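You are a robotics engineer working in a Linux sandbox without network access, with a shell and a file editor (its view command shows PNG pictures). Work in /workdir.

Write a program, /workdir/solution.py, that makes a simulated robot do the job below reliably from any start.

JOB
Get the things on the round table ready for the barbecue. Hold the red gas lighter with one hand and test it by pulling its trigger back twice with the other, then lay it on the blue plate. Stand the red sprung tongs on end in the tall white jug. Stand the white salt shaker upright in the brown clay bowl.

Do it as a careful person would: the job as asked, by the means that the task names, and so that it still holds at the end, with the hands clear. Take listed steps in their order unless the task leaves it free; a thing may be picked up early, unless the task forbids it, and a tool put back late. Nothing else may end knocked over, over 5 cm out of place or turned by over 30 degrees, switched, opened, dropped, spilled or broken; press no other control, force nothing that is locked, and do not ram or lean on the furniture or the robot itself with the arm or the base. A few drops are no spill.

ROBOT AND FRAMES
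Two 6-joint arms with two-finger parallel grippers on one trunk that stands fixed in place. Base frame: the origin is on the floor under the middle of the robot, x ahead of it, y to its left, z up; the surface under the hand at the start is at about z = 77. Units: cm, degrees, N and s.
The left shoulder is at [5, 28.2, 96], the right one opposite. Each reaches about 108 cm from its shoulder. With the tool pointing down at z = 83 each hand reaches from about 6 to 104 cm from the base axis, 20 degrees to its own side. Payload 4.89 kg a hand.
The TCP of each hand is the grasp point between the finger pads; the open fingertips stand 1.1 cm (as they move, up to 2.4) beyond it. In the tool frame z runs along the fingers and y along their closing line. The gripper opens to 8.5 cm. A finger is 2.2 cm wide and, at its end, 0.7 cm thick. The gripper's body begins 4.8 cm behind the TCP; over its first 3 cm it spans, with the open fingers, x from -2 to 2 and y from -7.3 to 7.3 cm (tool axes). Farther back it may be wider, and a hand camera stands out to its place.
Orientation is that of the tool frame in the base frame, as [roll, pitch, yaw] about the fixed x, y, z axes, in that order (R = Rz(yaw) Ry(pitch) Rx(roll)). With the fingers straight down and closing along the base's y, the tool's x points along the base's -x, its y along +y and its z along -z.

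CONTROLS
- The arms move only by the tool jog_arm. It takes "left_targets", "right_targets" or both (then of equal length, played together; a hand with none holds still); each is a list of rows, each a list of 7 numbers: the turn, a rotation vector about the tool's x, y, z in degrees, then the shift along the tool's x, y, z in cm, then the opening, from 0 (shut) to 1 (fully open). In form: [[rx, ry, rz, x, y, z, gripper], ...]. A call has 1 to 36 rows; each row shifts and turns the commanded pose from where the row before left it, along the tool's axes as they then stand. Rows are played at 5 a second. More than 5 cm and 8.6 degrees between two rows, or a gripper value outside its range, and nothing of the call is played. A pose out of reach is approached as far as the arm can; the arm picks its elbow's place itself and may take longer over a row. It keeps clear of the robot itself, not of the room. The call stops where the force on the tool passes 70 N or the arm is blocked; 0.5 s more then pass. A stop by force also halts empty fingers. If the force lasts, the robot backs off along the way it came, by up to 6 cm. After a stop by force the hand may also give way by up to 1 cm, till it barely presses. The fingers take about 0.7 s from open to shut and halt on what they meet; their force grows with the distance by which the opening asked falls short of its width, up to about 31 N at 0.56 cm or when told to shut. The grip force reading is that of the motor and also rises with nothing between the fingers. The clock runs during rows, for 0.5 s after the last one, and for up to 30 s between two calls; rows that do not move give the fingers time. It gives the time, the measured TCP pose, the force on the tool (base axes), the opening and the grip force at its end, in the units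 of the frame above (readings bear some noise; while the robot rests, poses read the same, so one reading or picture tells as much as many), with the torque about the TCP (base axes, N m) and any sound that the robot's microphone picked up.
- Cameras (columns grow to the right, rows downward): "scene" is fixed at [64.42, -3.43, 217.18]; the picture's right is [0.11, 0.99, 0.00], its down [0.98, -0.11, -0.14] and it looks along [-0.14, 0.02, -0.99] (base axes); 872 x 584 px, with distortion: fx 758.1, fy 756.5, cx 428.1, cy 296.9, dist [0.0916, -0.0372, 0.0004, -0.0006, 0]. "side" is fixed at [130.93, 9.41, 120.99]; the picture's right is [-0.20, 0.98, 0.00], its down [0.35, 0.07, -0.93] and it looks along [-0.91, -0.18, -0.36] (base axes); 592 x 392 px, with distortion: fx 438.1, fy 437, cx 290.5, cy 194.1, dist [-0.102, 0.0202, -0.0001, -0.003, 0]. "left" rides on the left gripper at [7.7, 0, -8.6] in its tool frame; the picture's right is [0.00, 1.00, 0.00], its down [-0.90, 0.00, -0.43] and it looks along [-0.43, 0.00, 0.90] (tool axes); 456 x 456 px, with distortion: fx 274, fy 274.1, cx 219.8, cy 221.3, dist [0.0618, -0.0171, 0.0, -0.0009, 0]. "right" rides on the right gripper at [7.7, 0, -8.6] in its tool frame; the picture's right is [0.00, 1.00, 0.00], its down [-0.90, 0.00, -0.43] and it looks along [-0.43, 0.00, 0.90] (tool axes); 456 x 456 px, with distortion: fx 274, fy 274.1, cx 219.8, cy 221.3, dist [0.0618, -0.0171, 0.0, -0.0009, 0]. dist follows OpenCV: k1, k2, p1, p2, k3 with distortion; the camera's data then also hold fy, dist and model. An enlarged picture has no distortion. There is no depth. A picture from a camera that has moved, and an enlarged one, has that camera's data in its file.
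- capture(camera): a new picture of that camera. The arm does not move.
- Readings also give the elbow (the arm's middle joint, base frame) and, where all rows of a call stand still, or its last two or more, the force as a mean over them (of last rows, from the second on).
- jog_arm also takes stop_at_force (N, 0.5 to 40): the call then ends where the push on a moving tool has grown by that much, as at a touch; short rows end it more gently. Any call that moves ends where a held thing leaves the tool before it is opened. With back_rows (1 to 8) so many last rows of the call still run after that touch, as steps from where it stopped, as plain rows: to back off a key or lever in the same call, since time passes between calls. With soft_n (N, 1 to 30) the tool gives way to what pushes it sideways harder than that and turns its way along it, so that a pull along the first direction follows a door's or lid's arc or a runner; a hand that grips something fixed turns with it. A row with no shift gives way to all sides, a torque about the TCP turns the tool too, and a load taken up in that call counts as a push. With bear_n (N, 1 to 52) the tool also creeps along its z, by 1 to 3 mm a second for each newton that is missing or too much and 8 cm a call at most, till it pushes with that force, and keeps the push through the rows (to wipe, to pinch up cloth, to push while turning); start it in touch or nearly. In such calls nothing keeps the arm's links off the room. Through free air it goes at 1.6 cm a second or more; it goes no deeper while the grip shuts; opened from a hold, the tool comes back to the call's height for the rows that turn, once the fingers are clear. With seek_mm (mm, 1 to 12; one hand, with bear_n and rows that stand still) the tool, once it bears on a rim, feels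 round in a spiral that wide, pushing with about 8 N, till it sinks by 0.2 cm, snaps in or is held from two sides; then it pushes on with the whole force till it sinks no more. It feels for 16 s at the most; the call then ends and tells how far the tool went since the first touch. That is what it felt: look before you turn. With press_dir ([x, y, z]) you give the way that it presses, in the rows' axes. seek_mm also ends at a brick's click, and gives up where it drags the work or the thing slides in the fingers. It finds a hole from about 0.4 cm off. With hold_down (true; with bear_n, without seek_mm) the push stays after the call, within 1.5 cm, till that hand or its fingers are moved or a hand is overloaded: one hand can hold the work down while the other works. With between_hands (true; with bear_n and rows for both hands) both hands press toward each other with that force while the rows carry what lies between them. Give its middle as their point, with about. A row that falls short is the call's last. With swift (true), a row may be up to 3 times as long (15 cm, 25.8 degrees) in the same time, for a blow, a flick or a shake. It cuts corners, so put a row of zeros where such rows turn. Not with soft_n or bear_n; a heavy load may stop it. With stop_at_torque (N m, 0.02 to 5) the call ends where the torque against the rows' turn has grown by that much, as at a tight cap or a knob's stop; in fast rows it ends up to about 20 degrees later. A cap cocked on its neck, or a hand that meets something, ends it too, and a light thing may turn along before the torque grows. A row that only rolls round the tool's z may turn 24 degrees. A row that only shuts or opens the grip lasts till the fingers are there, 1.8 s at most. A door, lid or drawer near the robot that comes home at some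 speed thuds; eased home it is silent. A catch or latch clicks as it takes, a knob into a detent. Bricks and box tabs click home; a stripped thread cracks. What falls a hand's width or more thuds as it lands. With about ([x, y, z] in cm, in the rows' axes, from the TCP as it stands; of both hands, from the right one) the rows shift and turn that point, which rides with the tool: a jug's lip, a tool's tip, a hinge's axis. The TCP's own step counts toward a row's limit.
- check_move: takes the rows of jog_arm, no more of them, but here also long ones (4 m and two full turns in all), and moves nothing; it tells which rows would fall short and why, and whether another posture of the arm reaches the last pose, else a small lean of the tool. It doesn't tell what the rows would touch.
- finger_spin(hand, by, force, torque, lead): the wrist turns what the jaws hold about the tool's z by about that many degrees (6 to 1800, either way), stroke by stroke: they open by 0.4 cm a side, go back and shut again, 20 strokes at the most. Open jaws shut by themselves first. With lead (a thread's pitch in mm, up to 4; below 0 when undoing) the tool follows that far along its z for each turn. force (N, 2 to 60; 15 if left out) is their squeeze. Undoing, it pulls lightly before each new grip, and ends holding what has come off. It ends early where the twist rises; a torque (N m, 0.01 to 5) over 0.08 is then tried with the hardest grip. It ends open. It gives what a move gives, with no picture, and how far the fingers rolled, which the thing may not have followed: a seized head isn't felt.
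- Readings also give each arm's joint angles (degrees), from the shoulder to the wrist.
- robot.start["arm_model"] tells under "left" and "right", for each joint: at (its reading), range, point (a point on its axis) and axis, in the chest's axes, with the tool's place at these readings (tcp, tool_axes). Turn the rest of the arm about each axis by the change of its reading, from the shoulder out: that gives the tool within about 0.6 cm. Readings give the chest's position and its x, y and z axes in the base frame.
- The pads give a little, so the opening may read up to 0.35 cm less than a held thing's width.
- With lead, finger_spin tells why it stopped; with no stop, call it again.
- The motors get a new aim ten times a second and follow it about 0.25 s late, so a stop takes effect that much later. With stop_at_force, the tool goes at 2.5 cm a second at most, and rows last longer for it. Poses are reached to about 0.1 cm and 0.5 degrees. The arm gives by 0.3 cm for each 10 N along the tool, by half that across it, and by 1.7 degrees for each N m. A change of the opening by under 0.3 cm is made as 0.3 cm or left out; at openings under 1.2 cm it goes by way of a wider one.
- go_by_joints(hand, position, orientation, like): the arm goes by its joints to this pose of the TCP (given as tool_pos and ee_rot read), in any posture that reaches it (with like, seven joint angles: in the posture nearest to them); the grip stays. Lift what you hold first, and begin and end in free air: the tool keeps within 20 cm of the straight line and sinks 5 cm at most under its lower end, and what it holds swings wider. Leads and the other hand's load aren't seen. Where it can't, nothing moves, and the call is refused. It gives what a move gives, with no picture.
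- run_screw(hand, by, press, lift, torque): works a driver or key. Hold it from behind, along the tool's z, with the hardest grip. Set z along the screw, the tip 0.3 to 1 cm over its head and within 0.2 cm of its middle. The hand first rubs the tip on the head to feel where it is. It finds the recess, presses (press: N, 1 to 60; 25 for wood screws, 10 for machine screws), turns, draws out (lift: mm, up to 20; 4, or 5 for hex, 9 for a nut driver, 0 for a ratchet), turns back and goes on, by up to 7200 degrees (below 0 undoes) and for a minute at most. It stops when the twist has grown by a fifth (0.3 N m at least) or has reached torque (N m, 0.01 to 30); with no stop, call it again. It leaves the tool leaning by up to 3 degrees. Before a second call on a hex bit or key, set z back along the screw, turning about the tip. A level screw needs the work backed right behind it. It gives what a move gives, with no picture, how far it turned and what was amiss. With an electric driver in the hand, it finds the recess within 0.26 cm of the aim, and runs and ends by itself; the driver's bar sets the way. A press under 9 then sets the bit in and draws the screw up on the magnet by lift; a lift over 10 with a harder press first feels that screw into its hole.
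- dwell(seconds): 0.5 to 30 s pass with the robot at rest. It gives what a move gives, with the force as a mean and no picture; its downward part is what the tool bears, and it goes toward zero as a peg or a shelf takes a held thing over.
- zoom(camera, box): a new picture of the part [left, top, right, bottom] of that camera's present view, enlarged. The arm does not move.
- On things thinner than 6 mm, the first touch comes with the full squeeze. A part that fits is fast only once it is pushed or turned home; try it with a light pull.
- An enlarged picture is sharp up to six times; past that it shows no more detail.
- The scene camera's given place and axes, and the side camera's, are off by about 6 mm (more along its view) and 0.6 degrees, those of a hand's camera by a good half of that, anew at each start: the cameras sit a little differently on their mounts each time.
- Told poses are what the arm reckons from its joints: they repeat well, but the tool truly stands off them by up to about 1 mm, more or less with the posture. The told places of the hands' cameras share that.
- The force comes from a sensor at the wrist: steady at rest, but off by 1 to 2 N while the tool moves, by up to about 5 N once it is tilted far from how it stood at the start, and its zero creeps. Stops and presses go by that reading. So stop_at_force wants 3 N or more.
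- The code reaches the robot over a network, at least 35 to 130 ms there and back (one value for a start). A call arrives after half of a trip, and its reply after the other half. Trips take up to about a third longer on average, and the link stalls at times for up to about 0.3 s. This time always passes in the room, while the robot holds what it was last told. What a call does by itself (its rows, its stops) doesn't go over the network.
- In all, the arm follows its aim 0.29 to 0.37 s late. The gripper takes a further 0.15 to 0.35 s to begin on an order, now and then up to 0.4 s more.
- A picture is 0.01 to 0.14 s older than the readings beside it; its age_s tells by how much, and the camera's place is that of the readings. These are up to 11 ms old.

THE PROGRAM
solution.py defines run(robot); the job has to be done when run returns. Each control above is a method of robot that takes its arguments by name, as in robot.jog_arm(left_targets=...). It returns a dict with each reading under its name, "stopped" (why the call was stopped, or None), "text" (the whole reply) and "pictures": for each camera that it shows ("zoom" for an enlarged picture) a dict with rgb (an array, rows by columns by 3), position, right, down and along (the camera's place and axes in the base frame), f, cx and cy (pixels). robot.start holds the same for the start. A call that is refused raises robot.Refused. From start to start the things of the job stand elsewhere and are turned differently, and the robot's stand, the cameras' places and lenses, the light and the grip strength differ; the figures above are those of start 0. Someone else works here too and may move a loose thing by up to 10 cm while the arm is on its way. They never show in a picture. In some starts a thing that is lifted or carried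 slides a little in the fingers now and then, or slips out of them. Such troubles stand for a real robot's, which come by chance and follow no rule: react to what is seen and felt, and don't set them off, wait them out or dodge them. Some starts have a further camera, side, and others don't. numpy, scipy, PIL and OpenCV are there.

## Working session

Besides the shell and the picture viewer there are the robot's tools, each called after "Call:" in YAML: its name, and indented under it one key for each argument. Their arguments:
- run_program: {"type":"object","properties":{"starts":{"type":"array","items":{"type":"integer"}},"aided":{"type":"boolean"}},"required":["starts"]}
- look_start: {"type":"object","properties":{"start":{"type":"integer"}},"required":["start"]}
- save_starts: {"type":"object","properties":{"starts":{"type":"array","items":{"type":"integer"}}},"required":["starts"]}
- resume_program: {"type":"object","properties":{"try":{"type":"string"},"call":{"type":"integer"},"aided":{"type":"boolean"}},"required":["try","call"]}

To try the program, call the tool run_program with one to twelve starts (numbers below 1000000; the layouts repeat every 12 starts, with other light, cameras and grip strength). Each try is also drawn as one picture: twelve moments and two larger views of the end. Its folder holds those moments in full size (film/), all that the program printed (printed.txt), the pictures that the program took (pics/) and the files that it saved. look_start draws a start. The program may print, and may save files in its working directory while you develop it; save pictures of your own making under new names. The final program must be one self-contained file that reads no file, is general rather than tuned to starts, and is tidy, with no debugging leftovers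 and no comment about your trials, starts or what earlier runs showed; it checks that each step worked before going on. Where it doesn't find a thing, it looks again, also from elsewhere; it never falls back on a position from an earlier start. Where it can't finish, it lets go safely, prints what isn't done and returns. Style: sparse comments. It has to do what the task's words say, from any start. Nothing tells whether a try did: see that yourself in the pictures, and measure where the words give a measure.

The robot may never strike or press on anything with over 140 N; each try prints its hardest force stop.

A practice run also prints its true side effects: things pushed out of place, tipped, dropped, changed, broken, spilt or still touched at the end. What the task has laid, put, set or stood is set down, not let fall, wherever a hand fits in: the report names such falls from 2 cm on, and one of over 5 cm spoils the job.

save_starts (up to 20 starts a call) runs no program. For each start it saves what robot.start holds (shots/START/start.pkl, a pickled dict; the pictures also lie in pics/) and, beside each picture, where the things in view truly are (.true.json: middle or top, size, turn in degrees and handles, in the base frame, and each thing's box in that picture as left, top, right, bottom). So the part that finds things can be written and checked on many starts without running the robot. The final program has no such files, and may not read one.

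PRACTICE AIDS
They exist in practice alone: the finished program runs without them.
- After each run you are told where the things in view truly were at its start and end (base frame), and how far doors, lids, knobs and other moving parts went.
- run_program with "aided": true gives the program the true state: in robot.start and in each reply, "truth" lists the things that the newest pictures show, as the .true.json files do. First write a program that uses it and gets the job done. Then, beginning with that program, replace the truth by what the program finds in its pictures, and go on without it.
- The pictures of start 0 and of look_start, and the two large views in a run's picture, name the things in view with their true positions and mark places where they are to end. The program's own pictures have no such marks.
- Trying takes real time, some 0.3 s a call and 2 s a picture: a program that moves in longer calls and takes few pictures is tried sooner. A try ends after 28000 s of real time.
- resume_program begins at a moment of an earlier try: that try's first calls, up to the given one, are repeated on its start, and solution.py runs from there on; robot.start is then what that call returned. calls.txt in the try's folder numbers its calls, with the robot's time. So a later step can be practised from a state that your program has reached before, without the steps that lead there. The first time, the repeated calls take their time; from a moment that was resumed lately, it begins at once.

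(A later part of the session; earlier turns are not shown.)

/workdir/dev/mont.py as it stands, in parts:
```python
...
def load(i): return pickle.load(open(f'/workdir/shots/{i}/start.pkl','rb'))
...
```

View /workdir/dev/m0.png

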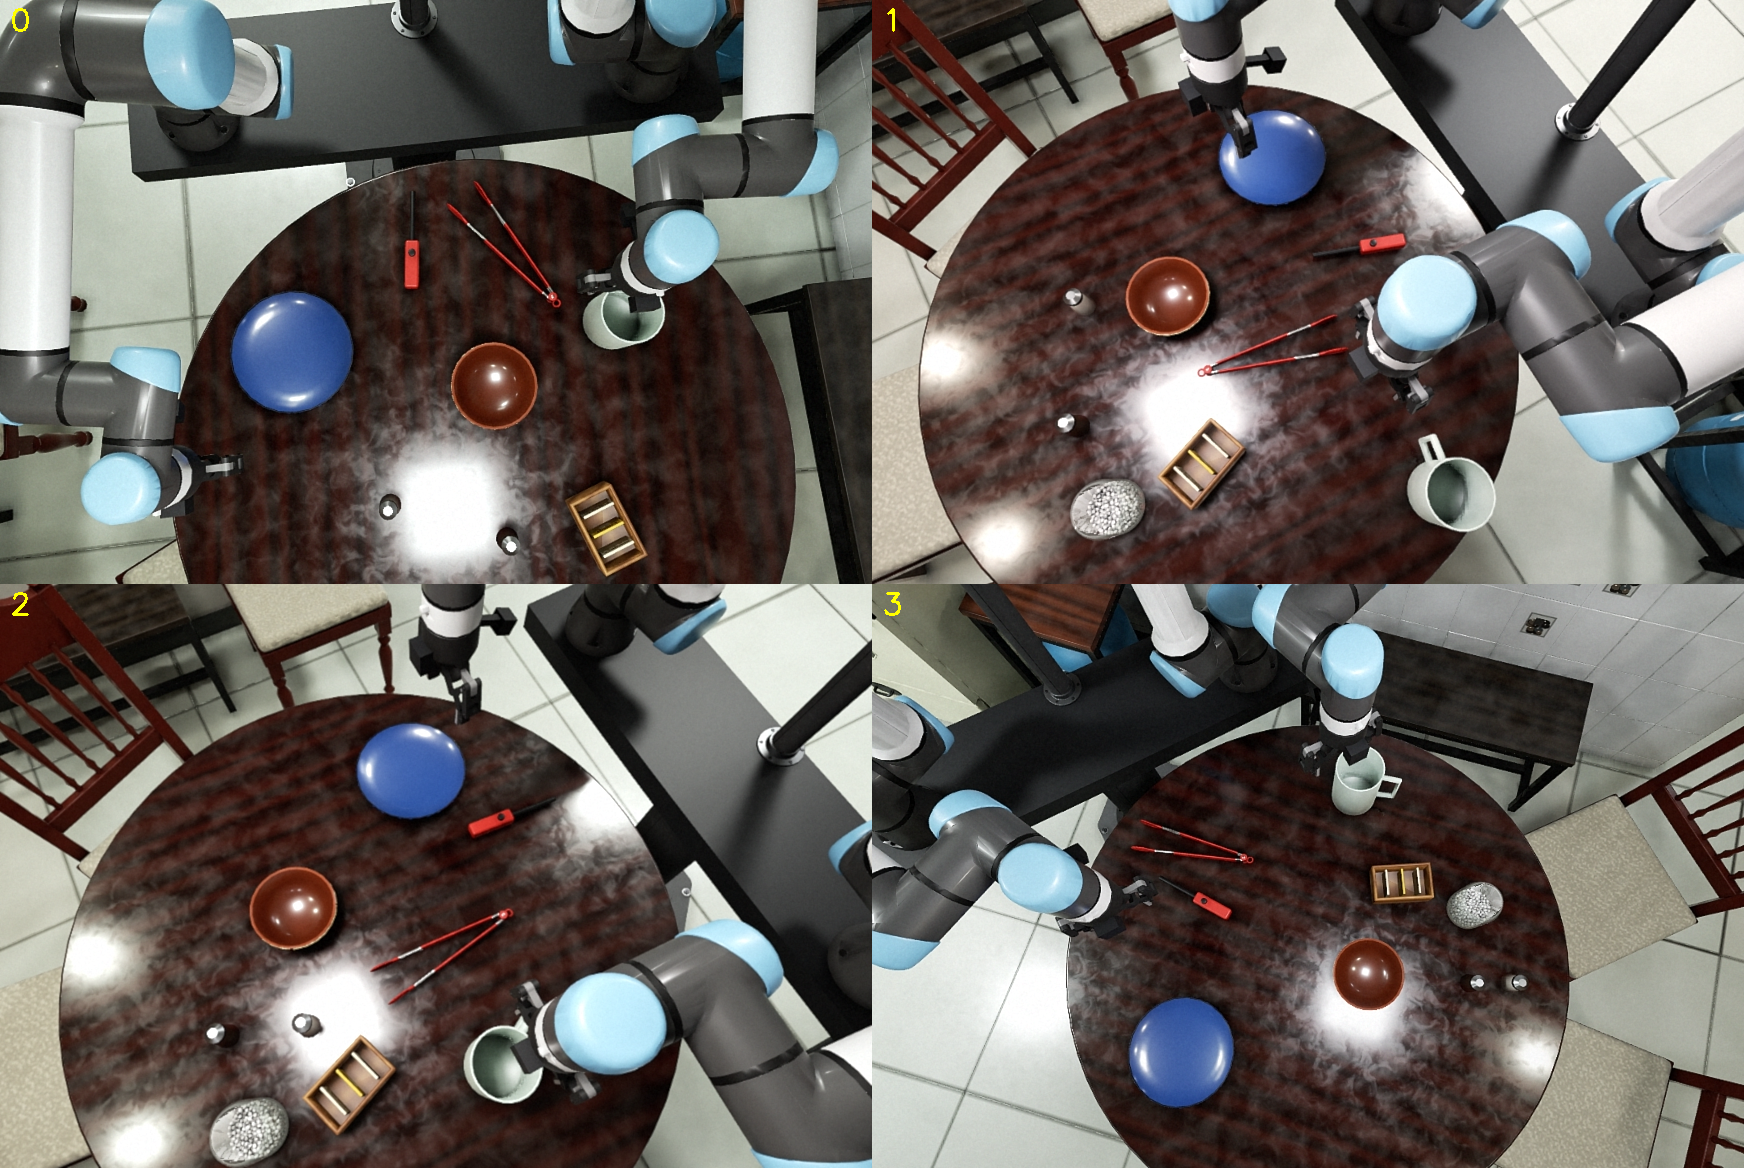

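View /workdir/dev/m1.png

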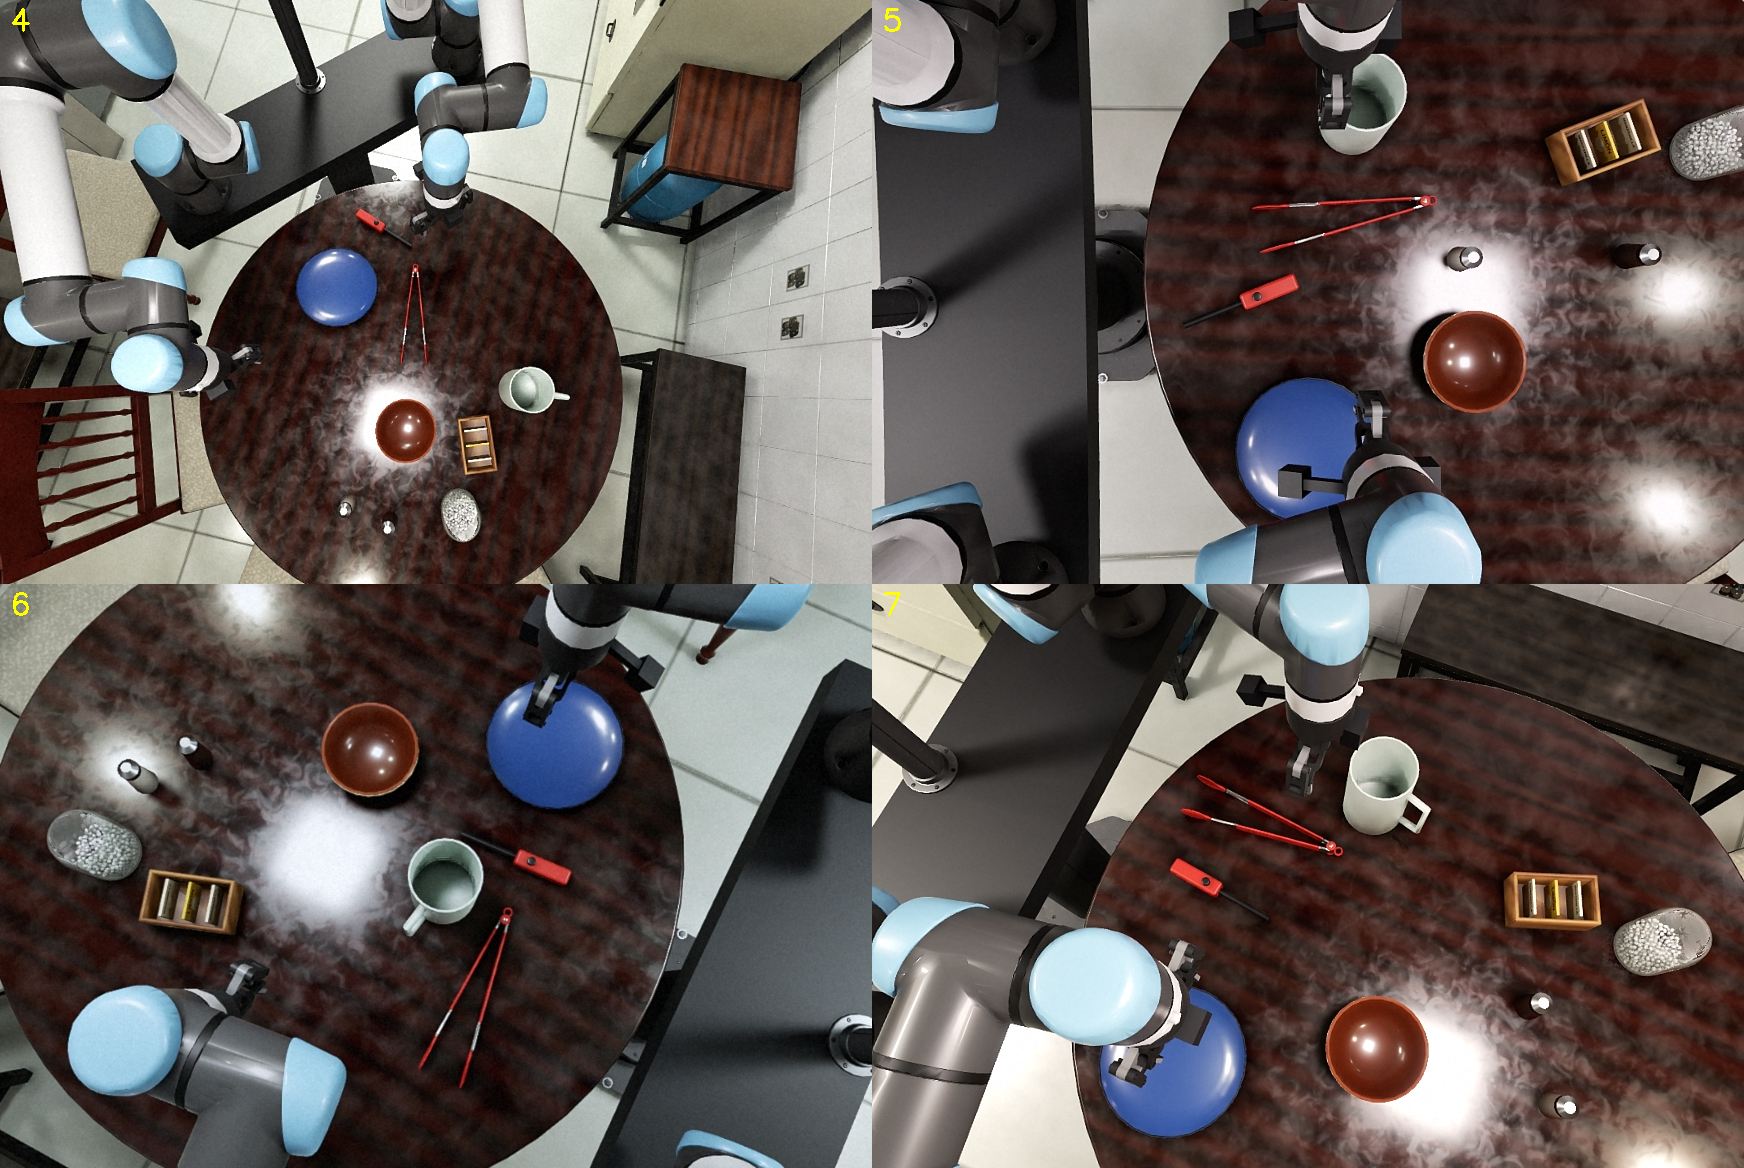

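View /workdir/dev/m2.png

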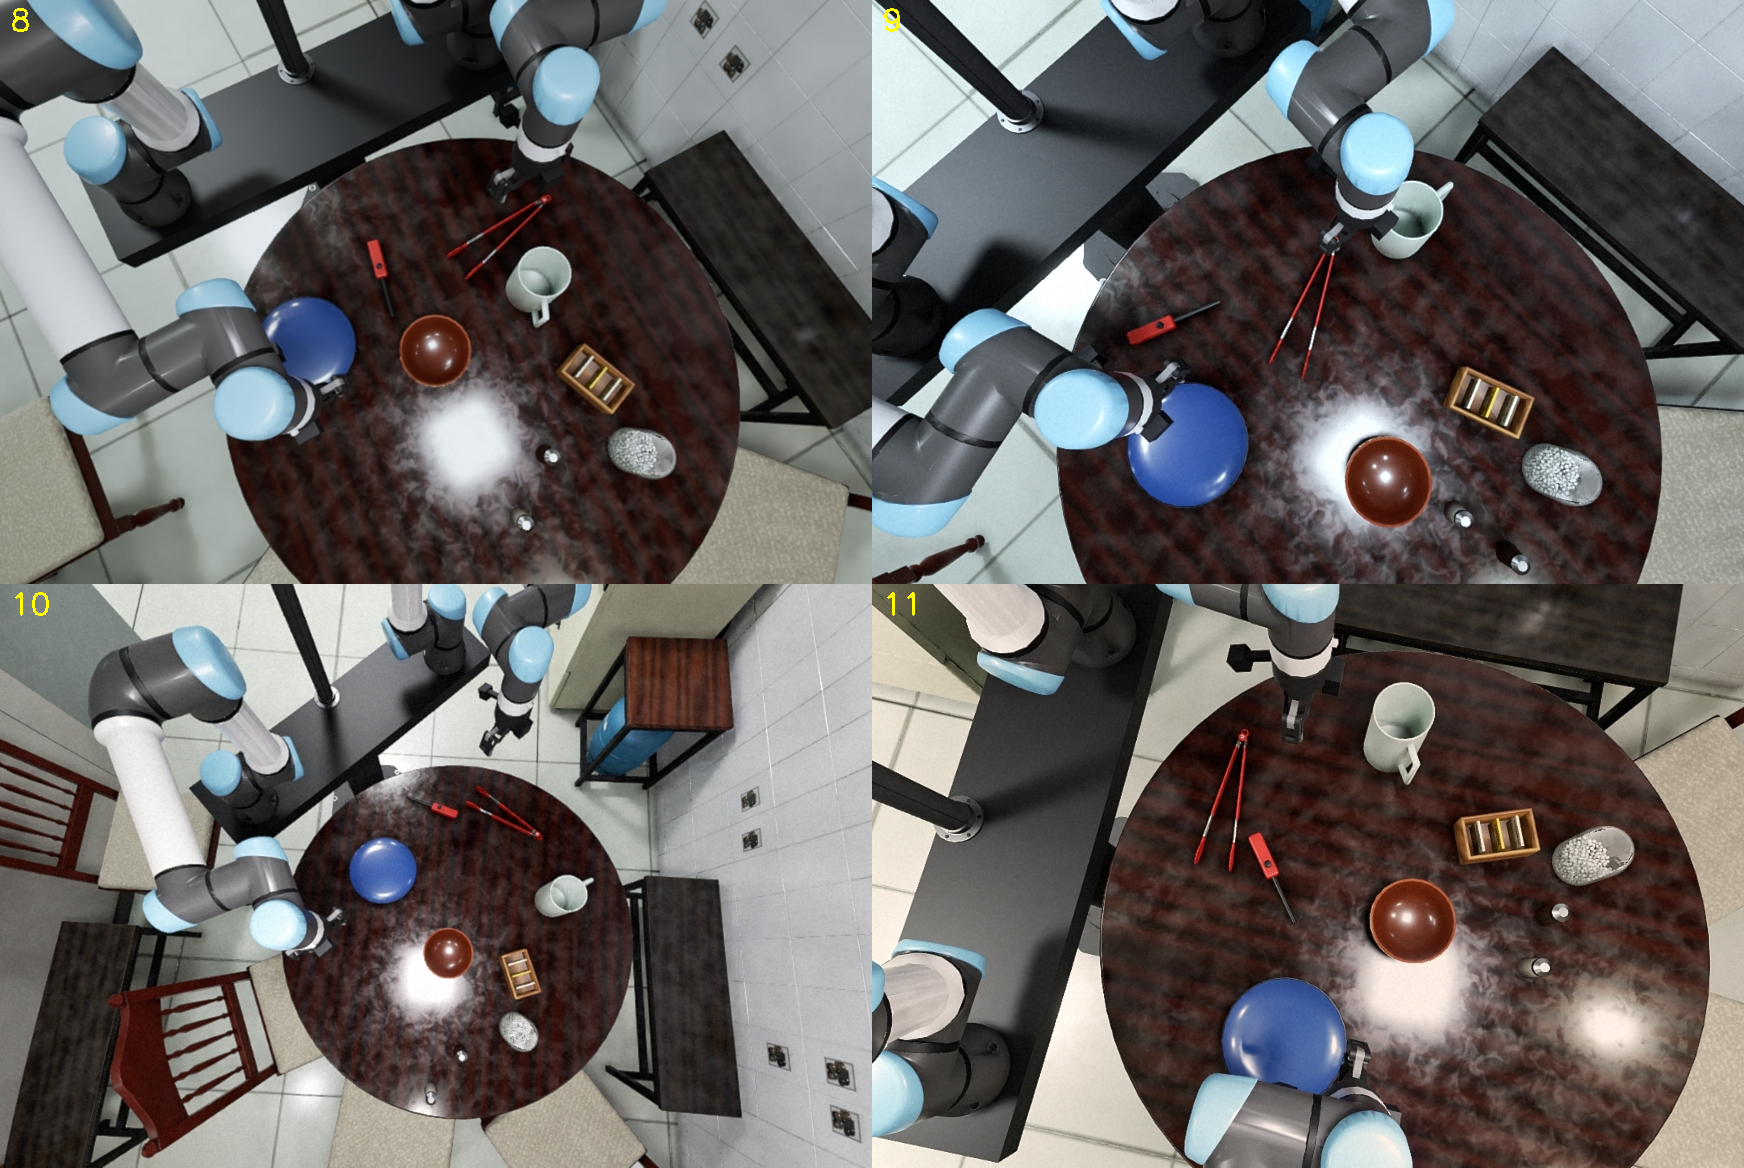

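```bash
cd /workdir; cat > dev/tr.py <<'E'
import json,glob,pickle,sys
for i in range(0,20):
    s=pickle.load(open(f'shots/{i}/start.pkl','rb'))
    T={}
    for f in glob.glob(f'shots/{i}/pics/*.true.json'):
        for t in json.load(open(f))['things']:
            T[t['name']+('_goal' if 'top' in t else '')]=t
    print('---',i,s['left_tool_pos'],s['right_tool_pos'],s['chest position'],list(s['pictures']), s['pictures']['scene']['position'])
    for n in sorted(T):
        t=T[n]
        if i<12 or n in('gas lighter',): print('   ',n,t.get('centre',t.get('top')),t.get('size'),t.get('yaw'),t.get('foot_top_z'),t.get('handles',''))
E
python3 dev/tr.py
```

```text
--- 0 [50.0, 25.37, 105.33] [69.9, -39.23, 104.04] [0.01, -0.0, 96.01] ['scene', 'right', 'left', 'side'] [ 64.42  -3.43 217.18]
    clay bowl [62.8, 6.6, 80.1] [15.2, 14.5, 6.1] 69.0 [77.0, 83.1] 
    enamel plate [52.6, -29.0, 78.1] [22.4, 21.3, 2.3] -167.0 [77.0, 79.3] 
    gas lighter [34.1, -5.0, 78.1] [18.5, 2.6, 2.2] 173.0 [77.0, 79.2] 
    jug [51.3, 30.6, 85.0] [14.7, 10.4, 16.0] 159.0 [77.0, 93.0] 
    jug_goal [53.3, 29.8, 77.4] [7.3, 7.3] 159.0 None 
    lighter trigger [36.8, -5.4, 79.6] None None None 
    salt shaker [81.8, -14.0, 80.8] [3.8, 3.7, 7.7] -100.0 [77.0, 84.7] 
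    tea sachet [85.7, 21.8, 80.1] [5.8, 0.5, 5.0] 110.0 [77.6, 82.6] 
    tongs [38.1, 11.2, 78.5] [26.9, 4.5, 3.0] -146.0 [77.0, 80.0] [[40.0, 14.1, 78.5]]
--- 1 [59.35, 26.39, 110.51] [60.05, -16.2, 108.37] [-0.0, 0.02, 96.01] ['scene', 'right', 'left', 'side'] [ 76.76  33.74 186.79]
    clay bowl [81.1, -6.6, 80.1] [15.2, 14.5, 6.1] 80.0 [77.0, 83.1] 
    enamel plate [49.4, -24.8, 78.1] [22.4, 21.3, 2.3] -65.0 [77.0, 79.3] 
    gas lighter [44.0, 1.3, 78.1] [18.5, 2.6, 2.2] -19.0 [77.0, 79.2] 
    jug [55.4, 45.0, 85.0] [14.7, 10.4, 16.0] -100.0 [77.0, 93.0] 
    jug_goal [55.8, 47.1, 77.4] [7.3, 7.3] -100.0 None 
    lighter trigger [41.4, 2.2, 79.6] None None None 
    sachet box [89.0, 23.0, 79.7] [13.0, 8.0, 5.5] 20.0 [77.0, 82.5] 
    salt shaker [96.1, -14.3, 80.8] [3.8, 3.7, 7.7] 133.0 [77.0, 84.7] 
    tea sachet [92.3, 24.2, 80.1] [5.8, 0.5, 5.0] 110.0 [77.6, 82.6] 
    tongs [68.5, 10.2, 78.5] [26.9, 4.5, 3.0] 167.0 [77.0, 80.0] [[71.9, 10.9, 78.5]]
--- 2 [67.53, 26.21, 103.63] [54.55, -23.74, 107.94] [0.01, 0.01, 95.98] ['scene', 'right', 'left', 'side'] [ 82.33  23.04 176.73]
    clay bowl [90.5, -13.3, 80.1] [15.2, 14.5, 6.1] -157.0 [77.0, 83.1] 
    enamel plate [58.2, -30.8, 78.1] [22.4, 21.3, 2.3] -168.0 [77.0, 79.3] 
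    gas lighter [44.8, -12.5, 78.1] [18.5, 2.6, 2.2] 175.0 [77.0, 79.2] 
    jug [69.7, 25.7, 85.0] [14.7, 10.4, 16.0] -151.0 [77.0, 93.0] 
    jug_goal [71.6, 26.7, 77.4] [7.3, 7.3] -151.0 None 
    lighter trigger [47.5, -12.7, 79.6] None None None 
    sachet box [94.0, 18.0, 79.7] [13.0, 8.0, 5.5] 20.0 [77.0, 82.5] 
    salt shaker [96.9, 6.1, 80.8] [3.8, 3.7, 7.7] -53.0 [77.0, 84.7] 
    tea sachet [97.3, 19.2, 80.1] [5.8, 0.5, 5.0] 110.0 [77.6, 82.6] 
    tongs [69.8, 6.8, 78.5] [26.9, 4.5, 3.0] 3.0 [77.0, 80.0] [[66.7, 5.2, 78.5]]
--- 3 [49.27, 41.2, 110.45] [55.91, -4.17, 109.34] [0.0, -0.0, 95.99] ['scene', 'right', 'left', 'side'] [ 82.22  16.01 197.1 ]
    clay bowl [85.4, 30.5, 80.1] [15.2, 14.5, 6.1] 116.0 [77.0, 83.1] 
    enamel plate [80.4, -12.1, 78.1] [22.4, 21.3, 2.3] -17.0 [77.0, 79.3] 
    gas lighter [51.4, 4.8, 78.1] [18.5, 2.6, 2.2] -147.0 [77.0, 79.2] 
    jug [48.5, 50.7, 85.0] [14.7, 10.4, 16.0] 49.0 [77.0, 93.0] 
    jug_goal [47.1, 49.1, 77.4] [7.3, 7.3] 49.0 None 
    lighter trigger [53.7, 6.3, 79.6] None None None 
    sachet box [71.4, 47.4, 79.7] [13.0, 8.0, 5.5] 65.0 [77.0, 82.5] 
    salt shaker [101.7, 57.3, 80.8] [3.8, 3.7, 7.7] 80.0 [77.0, 84.7] 
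    tea sachet [72.9, 50.5, 80.1] [5.8, 0.5, 5.0] 155.0 [77.6, 82.6] 
    tongs [41.7, 8.4, 78.5] [26.9, 4.5, 3.0] -131.0 [77.0, 80.0] [[42.7, 11.7, 78.5]]
--- 4 [55.92, 3.88, 103.59] [62.5, -48.86, 106.6] [0.0, 0.01, 96.01] ['scene', 'right', 'left', 'side'] [ 86.19 -18.48 196.22]
    clay bowl [91.7, -28.1, 80.1] [15.2, 14.5, 6.1] -110.0 [77.0, 83.1] 
    enamel plate [49.4, -24.7, 78.1] [22.4, 21.3, 2.3] 56.0 [77.0, 79.3] 
    gas lighter [41.6, -5.0, 78.1] [18.5, 2.6, 2.2] 25.0 [77.0, 79.2] 
    jug_goal [98.9, 2.2, 77.4] [7.3, 7.3] 47.0 None 
    lighter trigger [39.1, -6.1, 79.6] None None None 
    salt shaker [99.1, -49.4, 80.8] [3.8, 3.7, 7.7] -107.0 [77.0, 84.7] 
    tongs [68.4, -9.6, 78.5] [26.9, 4.5, 3.0] -33.0 [77.0, 80.0] [[64.9, -9.2, 78.5]]
--- 5 [50.04, 25.25, 109.51] [53.66, -16.02, 107.23] [-0.02, -0.01, 95.99] ['scene', 'right', 'left', 'side'] [ 43.79   2.61 178.93]
    clay bowl [73.7, -9.4, 80.1] [15.2, 14.5, 6.1] -128.0 [77.0, 83.1] 
    enamel plate [49.0, -23.0, 78.1] [22.4, 21.3, 2.3] 0.0 [77.0, 79.3] 
    gas lighter [39.0, -0.3, 78.1] [18.5, 2.6, 2.2] -159.0 [77.0, 79.2] 
    jug [55.3, 29.2, 85.0] [14.7, 10.4, 16.0] 126.0 [77.0, 93.0] 
    jug_goal [56.6, 27.5, 77.4] [7.3, 7.3] 126.0 None 
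    lighter trigger [41.6, 0.7, 79.6] None None None 
    salt shaker [73.1, 6.0, 80.8] [3.8, 3.7, 7.7] 8.0 [77.0, 84.7] 
    tongs [55.0, 11.4, 78.5] [26.9, 4.5, 3.0] -171.0 [77.0, 80.0] [[57.9, 13.4, 78.5]]
--- 6 [67.87, 36.38, 106.39] [53.75, -15.7, 109.29] [-0.01, -0.01, 96.0] ['scene', 'right', 'left', 'side'] [ 49.15  23.06 186.23]
    clay bowl [76.1, -6.0, 80.1] [15.2, 14.5, 6.1] 176.0 [77.0, 83.1] 
    enamel plate [51.0, -22.0, 78.1] [22.4, 21.3, 2.3] 0.0 [77.0, 79.3] 
    gas lighter [48.2, -2.3, 78.1] [18.5, 2.6, 2.2] 4.0 [77.0, 79.2] 
    jug [55.9, 10.1, 85.0] [14.7, 10.4, 16.0] 81.0 [77.0, 93.0] 
    jug_goal [55.6, 8.0, 77.4] [7.3, 7.3] 81.0 None 
    lighter trigger [45.5, -2.5, 79.6] None None None 
    sachet box [89.0, 28.0, 79.7] [13.0, 8.0, 5.5] 20.0 [77.0, 82.5] 
    salt shaker [106.7, 14.6, 80.8] [3.8, 3.7, 7.7] 66.0 [77.0, 84.7] 
    tea sachet [92.3, 29.2, 80.1] [5.8, 0.5, 5.0] 110.0 [77.6, 82.6] 
    tongs [42.5, 20.2, 78.5] [26.9, 4.5, 3.0] 95.0 [77.0, 80.0] [[44.2, 17.1, 78.5]]
--- 7 [54.15, 14.55, 107.91] [51.79, -21.57, 111.77] [-0.0, 0.02, 96.01] ['scene', 'right', 'left', 'side'] [ 66.3  -21.38 185.27]
    clay bowl [76.2, -14.4, 80.1] [15.2, 14.5, 6.1] -24.0 [77.0, 83.1] 
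    enamel plate [48.4, -27.5, 78.1] [22.4, 21.3, 2.3] -20.0 [77.0, 79.3] 
    gas lighter [44.0, -0.6, 78.1] [18.5, 2.6, 2.2] -7.0 [77.0, 79.2] 
    jug [63.8, 22.7, 85.0] [14.7, 10.4, 16.0] -19.0 [77.0, 93.0] 
    lighter trigger [41.3, -0.2, 79.6] None None None 
    salt shaker [103.6, -11.5, 80.8] [3.8, 3.7, 7.7] -140.0 [77.0, 84.7] 
    tongs [45.3, 11.7, 78.5] [26.9, 4.5, 3.0] -180.0 [77.0, 80.0] [[48.5, 13.2, 78.5]]
--- 8 [51.3, 22.64, 105.26] [67.78, -27.22, 104.38] [-0.03, -0.01, 96.0] ['scene', 'right', 'left', 'side'] [ 76.99 -11.3  186.93]
    clay bowl [67.8, -4.0, 80.1] [15.2, 14.5, 6.1] 0.0 [77.0, 83.1] 
    enamel plate [52.9, -28.3, 78.1] [22.4, 21.3, 2.3] 76.0 [77.0, 79.3] 
    gas lighter [47.3, -6.3, 78.1] [18.5, 2.6, 2.2] -13.0 [77.0, 79.2] 
    jug [67.4, 20.8, 85.0] [14.7, 10.4, 16.0] -26.0 [77.0, 93.0] 
    lighter trigger [44.6, -5.7, 79.6] None None None 
    salt shaker [105.3, -5.0, 80.8] [3.8, 3.7, 7.7] -136.0 [77.0, 84.7] 
    tea sachet [85.7, 21.8, 80.1] [5.8, 0.5, 5.0] 110.0 [77.6, 82.6] 
    tongs [52.5, 23.0, 78.5] [26.9, 4.5, 3.0] -81.0 [77.0, 80.0] [[50.5, 25.9, 78.5]]
--- 9 [55.98, 24.38, 101.63] [53.85, -15.59, 102.25] [0.01, -0.0, 96.01] ['scene', 'right', 'left', 'side'] [ 67.21   1.77 187.53]
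    clay bowl [90.2, -0.1, 80.1] [15.2, 14.5, 6.1] -66.0 [77.0, 83.1] 
    enamel plate [60.4, -21.4, 78.1] [22.4, 21.3, 2.3] 99.0 [77.0, 79.3] 
    gas lighter [41.8, -7.5, 78.1] [18.5, 2.6, 2.2] 68.0 [77.0, 79.2] 
    jug [60.5, 37.4, 85.0] [14.7, 10.4, 16.0] 81.0 [77.0, 93.0] 
    jug_goal [60.2, 35.3, 77.4] [7.3, 7.3] 81.0 None 
    lighter trigger [40.8, -10.1, 79.6] None None None 
    sachet box [94.0, 23.0, 79.7] [13.0, 8.0, 5.5] 20.0 [77.0, 82.5] 
    salt shaker [103.4, 4.5, 80.8] [3.8, 3.7, 7.7] 174.0 [77.0, 84.7] 
    tea sachet [94.0, 23.0, 80.1] [5.8, 0.5, 5.0] 110.0 [77.6, 82.6] 
    tongs [59.6, 13.3, 78.5] [26.9, 4.5, 3.0] -65.0 [77.0, 80.0] [[57.0, 15.5, 78.5]]
--- 10 [53.3, 17.34, 111.21] [62.15, -46.92, 111.38] [-0.0, 0.02, 96.01] ['scene', 'right', 'left', 'side'] [ 81.47 -32.35 198.48]
    clay bowl [85.0, -27.3, 80.1] [15.2, 14.5, 6.1] -53.0 [77.0, 83.1] 
    enamel plate [51.1, -25.3, 78.1] [22.4, 21.3, 2.3] -137.0 [77.0, 79.3] 
    gas lighter [44.7, 1.6, 78.1] [18.5, 2.6, 2.2] -152.0 [77.0, 79.2] 
    lighter trigger [47.1, 2.9, 79.6] None None None 
    salt shaker [110.8, -57.1, 80.8] [3.8, 3.7, 7.7] -79.0 [77.0, 84.7] 
    tongs [63.8, 16.3, 78.5] [26.9, 4.5, 3.0] -166.0 [77.0, 80.0] [[66.6, 18.5, 78.5]]
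--- 11 [50.88, 23.52, 105.28] [68.07, -28.56, 104.78] [0.01, 0.0, 96.01] ['scene', 'right', 'left', 'side'] [ 59.17 -14.82 185.24]
    clay bowl [76.5, -1.1, 80.1] [15.2, 14.5, 6.1] 37.0 [77.0, 83.1] 
    enamel plate [58.6, -26.7, 78.1] [22.4, 21.3, 2.3] 11.0 [77.0, 79.3] 
    gas lighter [50.3, 1.8, 78.1] [18.5, 2.6, 2.2] -53.0 [77.0, 79.2] 
    jug [67.7, 30.3, 85.0] [14.7, 10.4, 16.0] -62.0 [77.0, 93.0] 
    lighter trigger [48.6, 4.0, 79.6] None None None 
    salt shaker [99.3, -4.4, 80.8] [3.8, 3.7, 7.7] 91.0 [77.0, 84.7] 
    tea sachet [85.7, 16.8, 80.1] [5.8, 0.5, 5.0] 110.0 [77.6, 82.6] 
    tongs [39.9, 14.6, 78.5] [26.9, 4.5, 3.0] -90.0 [77.0, 80.0] [[38.4, 17.8, 78.5]]
--- 12 [66.63, 29.08, 104.3] [52.59, -19.35, 108.8] [0.01, 0.0, 96.0] ['scene', 'right', 'left', 'side'] [ 62.05  11.26 180.86]
    gas lighter [34.1, -5.0, 78.1] [18.5, 2.6, 2.2] 173.0 [77.0, 79.2] 
--- 13 [61.47, 35.17, 101.69] [53.86, -15.51, 103.28] [-0.0, 0.01, 96.01] ['scene', 'right', 'left', 'side'] [ 56.29  27.94 190.4 ]
    gas lighter [44.0, 1.3, 78.1] [18.5, 2.6, 2.2] -19.0 [77.0, 79.2] 
--- 14 [59.35, 25.7, 112.13] [56.67, -26.26, 102.09] [-0.0, -0.0, 96.01] ['scene', 'right', 'left', 'side'] [ 71.34  -6.17 183.67]
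    gas lighter [44.8, -12.5, 78.1] [18.5, 2.6, 2.2] 175.0 [77.0, 79.2] 
--- 15 [52.0, 43.22, 105.12] [47.03, -6.12, 111.75] [0.01, 0.01, 95.99] ['scene', 'right', 'left', 'side'] [ 91.76  43.02 193.32]
    gas lighter [51.4, 4.8, 78.1] [18.5, 2.6, 2.2] -147.0 [77.0, 79.2] 
--- 16 [55.55, 7.78, 111.09] [64.28, -42.87, 110.18] [-0.01, 0.0, 96.01] ['scene', 'right', 'left', 'side'] [ 75.15 -26.13 196.74]
    gas lighter [41.6, -5.0, 78.1] [18.5, 2.6, 2.2] 25.0 [77.0, 79.2] 
--- 17 [64.77, 26.15, 102.23] [67.04, -18.82, 102.75] [-0.01, -0.02, 96.0] ['scene', 'right', 'left', 'side'] [ 62.65   4.22 178.2 ]
    gas lighter [39.0, -0.3, 78.1] [18.5, 2.6, 2.2] -159.0 [77.0, 79.2] 
--- 18 [62.61, 33.87, 104.7] [63.61, -23.86, 101.6] [0.01, -0.0, 96.01] ['scene', 'right', 'left', 'side'] [ 27.88   1.53 183.34]
    gas lighter [48.2, -2.3, 78.1] [18.5, 2.6, 2.2] 4.0 [77.0, 79.2] 
--- 19 [66.76, 30.22, 108.35] [67.77, -36.94, 102.27] [0.01, -0.0, 96.0] ['scene', 'right', 'left', 'side'] [ 29.66   6.74 180.98]
    gas lighter [44.0, -0.6, 78.1] [18.5, 2.6, 2.2] -7.0 [77.0, 79.2] 
```

```bash
cd /workdir; cat > dev/lib0.py <<'E'
import numpy as np, cv2
from scipy.spatial.transform import Rotation as Rot
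def pose_of(r,h):
    return np.array(r[h+'_tool_pos'],float), Rot.from_euler('xyz',r[h+'_ee_rot'],degrees=True).as_matrix()
def frame(z,x):
    z=np.array(z,float);z/=np.linalg.norm(z);x=np.array(x,float);x=x-z*(x@z);x/=np.linalg.norm(x)
    return np.column_stack([x,np.cross(z,x),z])
def rows_between(p0,R0,p1,R1,g,step=4.0,turn=8.0,n=None):
    rv=Rot.from_matrix(R0.T@R1).as_rotvec()
    if n is None: n=int(max(1,np.ceil(np.linalg.norm(p1-p0)/step),np.ceil(np.degrees(np.linalg.norm(rv))/turn)))
    rows=[];R=R0
    for i in range(n):
        rows.append([*np.degrees(rv/n),*(R.T@(p1-p0)/n),g]);R=R@Rot.from_rotvec(rv/n).as_matrix()
    return [[float(v) for v in r] for r in rows]
class Bot:
    def __init__(s,robot):
        s.robot=robot;s.r=robot.start;s.g={'left':1.,'right':1.}
    def pose(s,h): return pose_of(s.r,h)
    def move(s,h,p,R=None,g=None,step=4.0,turn=8.0,**kw):
        p0,R0=s.pose(h)
        if R is None:R=R0
        if g is not None: s.g[h]=g
        rows=rows_between(p0,R0,np.array(p,float),R,s.g[h],step,turn)
        for i in range(0,len(rows),36):
            s.r=s.robot.jog_arm(**{h+'_targets':rows[i:i+36]},**kw)
            if s.r['stopped']: print('STOP',s.r['stopped']);break
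        p1,R1=s.pose(h)
        print('move',h,np.round(p,2),'err',np.round(p1-p,2),round(np.degrees(Rot.from_matrix(R1.T@R).magnitude()),2),'F',s.r[h+'_force'],'open',s.r[h+'_opening'],s.r[h+'_gripper_force'],'t',s.r['time_s'],'q',s.r[h+'_joint angles'])
        return s.r
    def grip(s,h,g,n=1):
        s.g[h]=g
        s.r=s.robot.jog_arm(**{h+'_targets':[[0,0,0,0,0,0,g]]*n})
        print('grip',h,g,'open',s.r[h+'_opening'],s.r[h+'_gripper_force'],'F',s.r[h+'_force'],'t',s.r['time_s'],s.r['stopped'])
        return s.r
def project(c,P):
    P=np.atleast_2d(P)-c['position'];z=P@c['along'];x=P@c['right']/z;y=P@c['down']/z
    if 'dist' in c and c['dist'] is not None:
        k1,k2,p1,p2,k3=c['dist'];r2=x*x+y*y;k=1+k1*r2+k2*r2*r2+k3*r2**3
        x,y=x*k+2*p1*x*y+p2*(r2+2*x*x),y*k+p1*(r2+2*y*y)+2*p2*x*y
    return np.stack([c['cx']+c['f']*x,c['cy']+c.get('fy',c['f'])*y],-1)
def thing(truth,name):
    ts=truth['things'] if isinstance(truth,dict) else truth
    for t in ts:
        if t['name']==name and 'centre' in t: return t
E
cat > solution.py <<'E'
import sys; sys.path.insert(0,'/workdir/dev')
from lib0 import *
def run(robot):
    b=Bot(robot); s=robot.start
    print(s['truth'])
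    T=s['truth']
    for cam in ('scene','side'):
        c=s['pictures'][cam]
        for n,rad in (('gas lighter',12),('tongs',16),('salt shaker',7),('jug',13)):
            P=np.array(thing(T,n)['centre']);uv=project(c,P)[0];k=rad*c['f']/np.linalg.norm(P-c['position'])
            r=robot.zoom(camera=cam,box=[int(uv[0]-k),int(uv[1]-k),int(uv[0]+k),int(uv[1]+k)])
            z=r['pictures']['zoom'];print(cam,n,z['rgb'].shape,{k:v for k,v in z.items() if k!='rgb'},r['time_s'])
    print(r['text'])
    L=np.array(thing(T,'gas lighter')['centre'])
    r=b.move('right',L+[5,0,10]); print(r['text']); print(list(r.get('pictures',{})))
    r=robot.capture(camera='right');print(r['text'])
    b.move('right',L+[5,-14,8],frame([0,1,-0.5],[0,0,1]))
    r=robot.capture(camera='right')
    r=robot.zoom(camera='right',box=[100,100,356,356])
    r=robot.capture(camera='scene')
    r=robot.capture(camera='side')
    b.move('right',L+[5,-14,25])
    b.move('right',[70,-30,100],frame([0,0,-1],[-1,0,0]))
    S=np.array(thing(T,'salt shaker')['centre'])
    b.move('right',S+[-8,0,8],frame([1,0,-.6],[0,0,1]))
    r=robot.capture(camera='right')
    r=robot.zoom(camera='right',box=[130,130,326,326])
    r=robot.capture(camera='side')
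    G=np.array(thing(T,'tongs')['centre'])
    b.move('left',G+[3,0,22])
    r=robot.capture(camera='left')
    r=robot.zoom(camera='left',box=[100,0,356,256])
E
```

```text
(no output)
```

Call:
run_program:
  starts: [0]
  aided: true

```text
start 0: the program crashed; ended at 0 s after 1 calls; force stops 0; side effects: none; picture: runs/002_start0/film.png
truly, at the start (base frame, cm): gas lighter middle [34.1, -5.0, 78.1], turned 173.0 degrees; lighter trigger middle [36.8, -5.4, 79.6], slid to -0.0 (shut 0.0, open 0.4); enamel plate middle [52.6, -29.0, 78.1], turned -167.0 degrees; tongs middle [38.1, 11.2, 78.5], turned -146.0 degrees; jug top [53.3, 29.8, 77.4], turned 159.0 degrees; salt shaker middle [81.8, -14.0, 80.8], turned -100.0 degrees; clay bowl middle [62.8, 6.6, 80.1], turned 69.0 degrees; jug middle [51.3, 30.6, 85.0], turned 159.0 degrees; tea sachet middle [85.7, 21.8, 80.1], turned 110.0 degrees
truly, at the end (base frame, cm): gas lighter middle [34.1, -5.0, 78.1], turned 173.0 degrees; lighter trigger middle [36.8, -5.4, 79.6], slid to -0.0 (shut 0.0, open 0.4); enamel plate middle [52.6, -29.0, 78.1], turned -167.0 degrees; tongs middle [38.1, 11.2, 78.5], turned -146.0 degrees; jug top [53.3, 29.8, 77.4], turned 159.0 degrees; salt shaker middle [81.8, -14.0, 80.8], turned -100.0 degrees; clay bowl middle [62.8, 6.6, 80.1], turned 69.0 degrees; jug middle [51.3, 30.6, 85.0], turned 159.0 degrees; tea sachet middle [85.7, 21.8, 80.1], turned 110.0 degrees
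truly, parts that move: lighter trigger slides from 0 (shut) to 4 (open) mm: -0 at the start, -0 to -0 on the way, -0 at the end
[{'name': 'gas lighter', 'centre': [34.1, -5.0, 78.1], 'size': [18.5, 2.6, 2.2], 'yaw': 173.0, 'tilt': 0, 'foot_top_z': [77.0, 79.2]}, {'name': 'lighter trigger', 'centre': [36.8, -5.4, 79.6], 'moves': 'slides', 'axis': [0.0, 0.0, -1.0], 'now': -0.0, 'shut_open': [0.0, 0.4]}, {'name': 'enamel plate', 'centre': [52.6, -29.0, 78.1], 'size': [22.4, 21.3, 2.3], 'yaw': -167.0, 'tilt': 0, 'foot_top_z': [77.0, 79.3]}, {'name': 'tongs', 'centre': [38.1, 11.2, 78.5], 'size': [26.9, 4.5, 3.0], 'yaw': -146.0, 'tilt': 0, 'foot_top_z': [77.0, 80.0], 'handles': [[40.0, 14.1, 78.5]]}, {'name': 'jug', 'top': [53.3, 29.8, 77.4], 'size': [7.3, 7.3], 'yaw': 159.0}, {'name': 'salt shaker', 'centre': [81.8, -14.0, 80.8], 'size': [3.8, 3.7, 7.7], 'yaw': -100.0, 'tilt': 0, 'foot_top_z': [77.0, 84.7]}, {'name': 'clay bowl', 'centre': [62.8, 6.6, 80.1], 'size': [15.2, 14.5, 6.1], 'yaw': 69.0, 'tilt': 0, 'foot_top_z': [77.0, 83.1]}, {'name': 'jug', 'centre': [51.3, 30.6, 85.0], 'size': [14.7, 10.4, 16.0], 'yaw': 159.0, 'tilt': 0, 'foot_top_z': [77.0, 93.0]}, {'name': 'tea sachet', 'centre': [85.7, 21.8, 80.1], 'size': [5.8, 0.5, 5.0], 'yaw': 110.0, 'tilt': 0, 'foot_top_z': [77.6, 82.6]}]
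Traceback (most recent call last):
  File "solution.py", line 12, in run
    z=r['pictures']['zoom'];print(cam,n,z['rgb'].shape,{k:v for k,v in z.items() if k!='rgb'},r['time_s'])
                                                                                              ~^^^^^^^^^^
KeyError: 'time_s'
```

```bash
cd /workdir; sed -i "s/,r\['time_s'\])$/)/" solution.py; grep -n "zoom'\]" solution.py
```

```text
12:            z=r['pictures']['zoom'];print(cam,n,z['rgb'].shape,{k:v for k,v in z.items() if k!='rgb'})
```

Call:
run_program:
  starts: [0]
  aided: true

```text
start 0: the program ran to its end; ended at 20 s after 24 calls; force stops 0; side effects: none; picture: runs/003_start0/film.png
truly, at the start (base frame, cm): gas lighter middle [34.1, -5.0, 78.1], turned 173.0 degrees; lighter trigger middle [36.8, -5.4, 79.6], slid to -0.0 (shut 0.0, open 0.4); enamel plate middle [52.6, -29.0, 78.1], turned -167.0 degrees; tongs middle [38.1, 11.2, 78.5], turned -146.0 degrees; jug top [53.3, 29.8, 77.4], turned 159.0 degrees; salt shaker middle [81.8, -14.0, 80.8], turned -100.0 degrees; clay bowl middle [62.8, 6.6, 80.1], turned 69.0 degrees; jug middle [51.3, 30.6, 85.0], turned 159.0 degrees; tea sachet middle [85.7, 21.8, 80.1], turned 110.0 degrees
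truly, at the end (base frame, cm): gas lighter middle [34.1, -5.0, 78.1], turned 173.0 degrees; lighter trigger middle [36.8, -5.4, 79.6], slid to -0.0 (shut 0.0, open 0.4); enamel plate middle [52.6, -29.0, 78.1], turned -167.0 degrees; tongs middle [38.1, 11.2, 78.5], turned -146.0 degrees; jug top [53.3, 29.8, 77.4], turned 159.0 degrees; salt shaker middle [81.8, -14.0, 80.8], turned -100.0 degrees; clay bowl middle [62.8, 6.6, 80.1], turned 69.0 degrees; pepper shaker middle [89.7, 6.0, 80.8], turned 0.0 degrees; jug middle [51.3, 30.6, 85.0], turned 159.0 degrees; tea sachet middle [85.7, 21.8, 80.1], turned 110.0 degrees; tea sachet middle [89.0, 23.0, 80.1], turned 110.0 degrees; sachet box middle [89.0, 23.0, 79.7], turned 20.0 degrees; tea sachet middle [92.3, 24.2, 80.1], turned 110.0 degrees
truly, parts that move: lighter trigger slides from 0 (shut) to 4 (open) mm: -0 at the start, -0 to -0 on the way, -0 at the end
 'f': 1740.8, 'cx': 215.6, 'cy': 120.2, 'age_s': 0.025}
side tongs (393, 592, 3) {'position': array([130.93,   9.41, 120.99]), 'right': array([-0.1973,  0.9803,  0.    ]), 'down': array([ 0.3533,  0.0711, -0.9328]), 'along': array([-0.9145, -0.184 , -0.3603]), 'f': 1219.2, 'cx': 48.9, 'cy': 110.8, 'age_s': 0.029}
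side salt shaker (393, 592, 3) {'position': array([130.93,   9.41, 120.99]), 'right': array([-0.1973,  0.9803,  0.    ]), 'down': array([ 0.3533,  0.0711, -0.9328]), 'along': array([-0.9145, -0.184 , -0.3603]), 'f': 1809.3, 'cx': 678.1, 'cy': -328.0, 'age_s': 0.022}
side jug (393, 592, 3) {'position': array([130.93,   9.41, 120.99]), 'right': array([-0.1973,  0.9803,  0.    ]), 'down': array([ 0.3533,  0.0711, -0.9328]), 'along': array([-0.9145, -0.184 , -0.3603]), 'f': 1293.4, 'cx': -285.0, 'cy': 86.4, 'age_s': 0.036}
2.95 times; it has an f, cx and cy of its own
move right [39.1 -5.  88.1] err [-0.09  0.09  0.03] 0.14 F [-0.1, 0.6, 0.0] open 8.51 0.0 t 3.9 q [32.8, 10.9, 0.0, 119.5, 130.4, 90.2, 32.8]
time_s: 3.9
left_tool_pos: [49.98, 25.37, 105.34]
left_ee_rot: [-180.0, 0.0, -180.0]
left_force: [-0.2, -0.1, 0.0]
left_torque: [0.01, -0.02, 0.0]
left_opening: 8.51
left_gripper_force: 0.1
left_joint angles: [4.2, -4.2, 0.0, 107.2, 103.1, 90.0, 4.2]
left_elbow: [2.81, 41.5, 138.41]
right_tool_pos: [39.01, -4.91, 88.13]
right_ee_rot: [-179.8, 0.1, -180.0]
right_force: [-0.1, 0.6, 0.0]
right_torque: [-0.08, -0.01, 0.01]
right_opening: 8.51
right_gripper_force: 0.0
right_joint angles: [32.8, 10.9, 0.0, 119.5, 130.4, 90.2, 32.8]
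right_elbow: [12.4, -37.1, 137.69]
right joints allow a turn about the tool's z of: [140.0, -200.0]
chest position: [-0.0, -0.0, 96.01]
chest axes: [[1.0, 0.0, 0.0001], [0.0, 1.0, 0.0], [-0.0001, 0.0, 1.0]]
[]
taken
move right [ 39.1 -19.   86.1] err [ 0.11 -0.06 -0.06] 0.41 F [-0.2, 2.0, 0.6] open 8.51 0.0 t 7.5 q [-21.7, 7.5, 0.0, 147.2, 117.9, 33.4, 48.3]
move right [ 39.1 -19.  103.1] err [-0.12  0.06  0.  ] 0.55 F [-0.7, 1.0, 0.7] open 8.51 0.1 t 9.5 q [-21.4, -18.6, 0.0, 133.4, 78.9, 33.7, 48.9]
move right [ 70 -30 100] err [ 0.14  0.15 -0.06] 0.52 F [-0.1, 0.8, -0.3] open 8.51 0.0 t 13.0 q [-1.2, 22.6, 0.0, 83.7, 106.1, 89.7, -1.5]
move right [ 73.8 -14.   88.8] err [-0.02  0.    0.  ] 0.27 F [0.3, -2.6, 0.2] open 8.51 0.0 t 18.3 q [16.7, 43.0, 0.0, 108.4, 209.4, 104.5, -171.3]
move left [ 41.1  11.2 100.5] err [-0.04  0.01 -0.02] 0.22 F [0.3, 0.3, 0.1] open 8.51 0.1 t 20.2 q [24.7, -2.7, 0.0, 113.2, 110.6, 90.2, 24.7]
```

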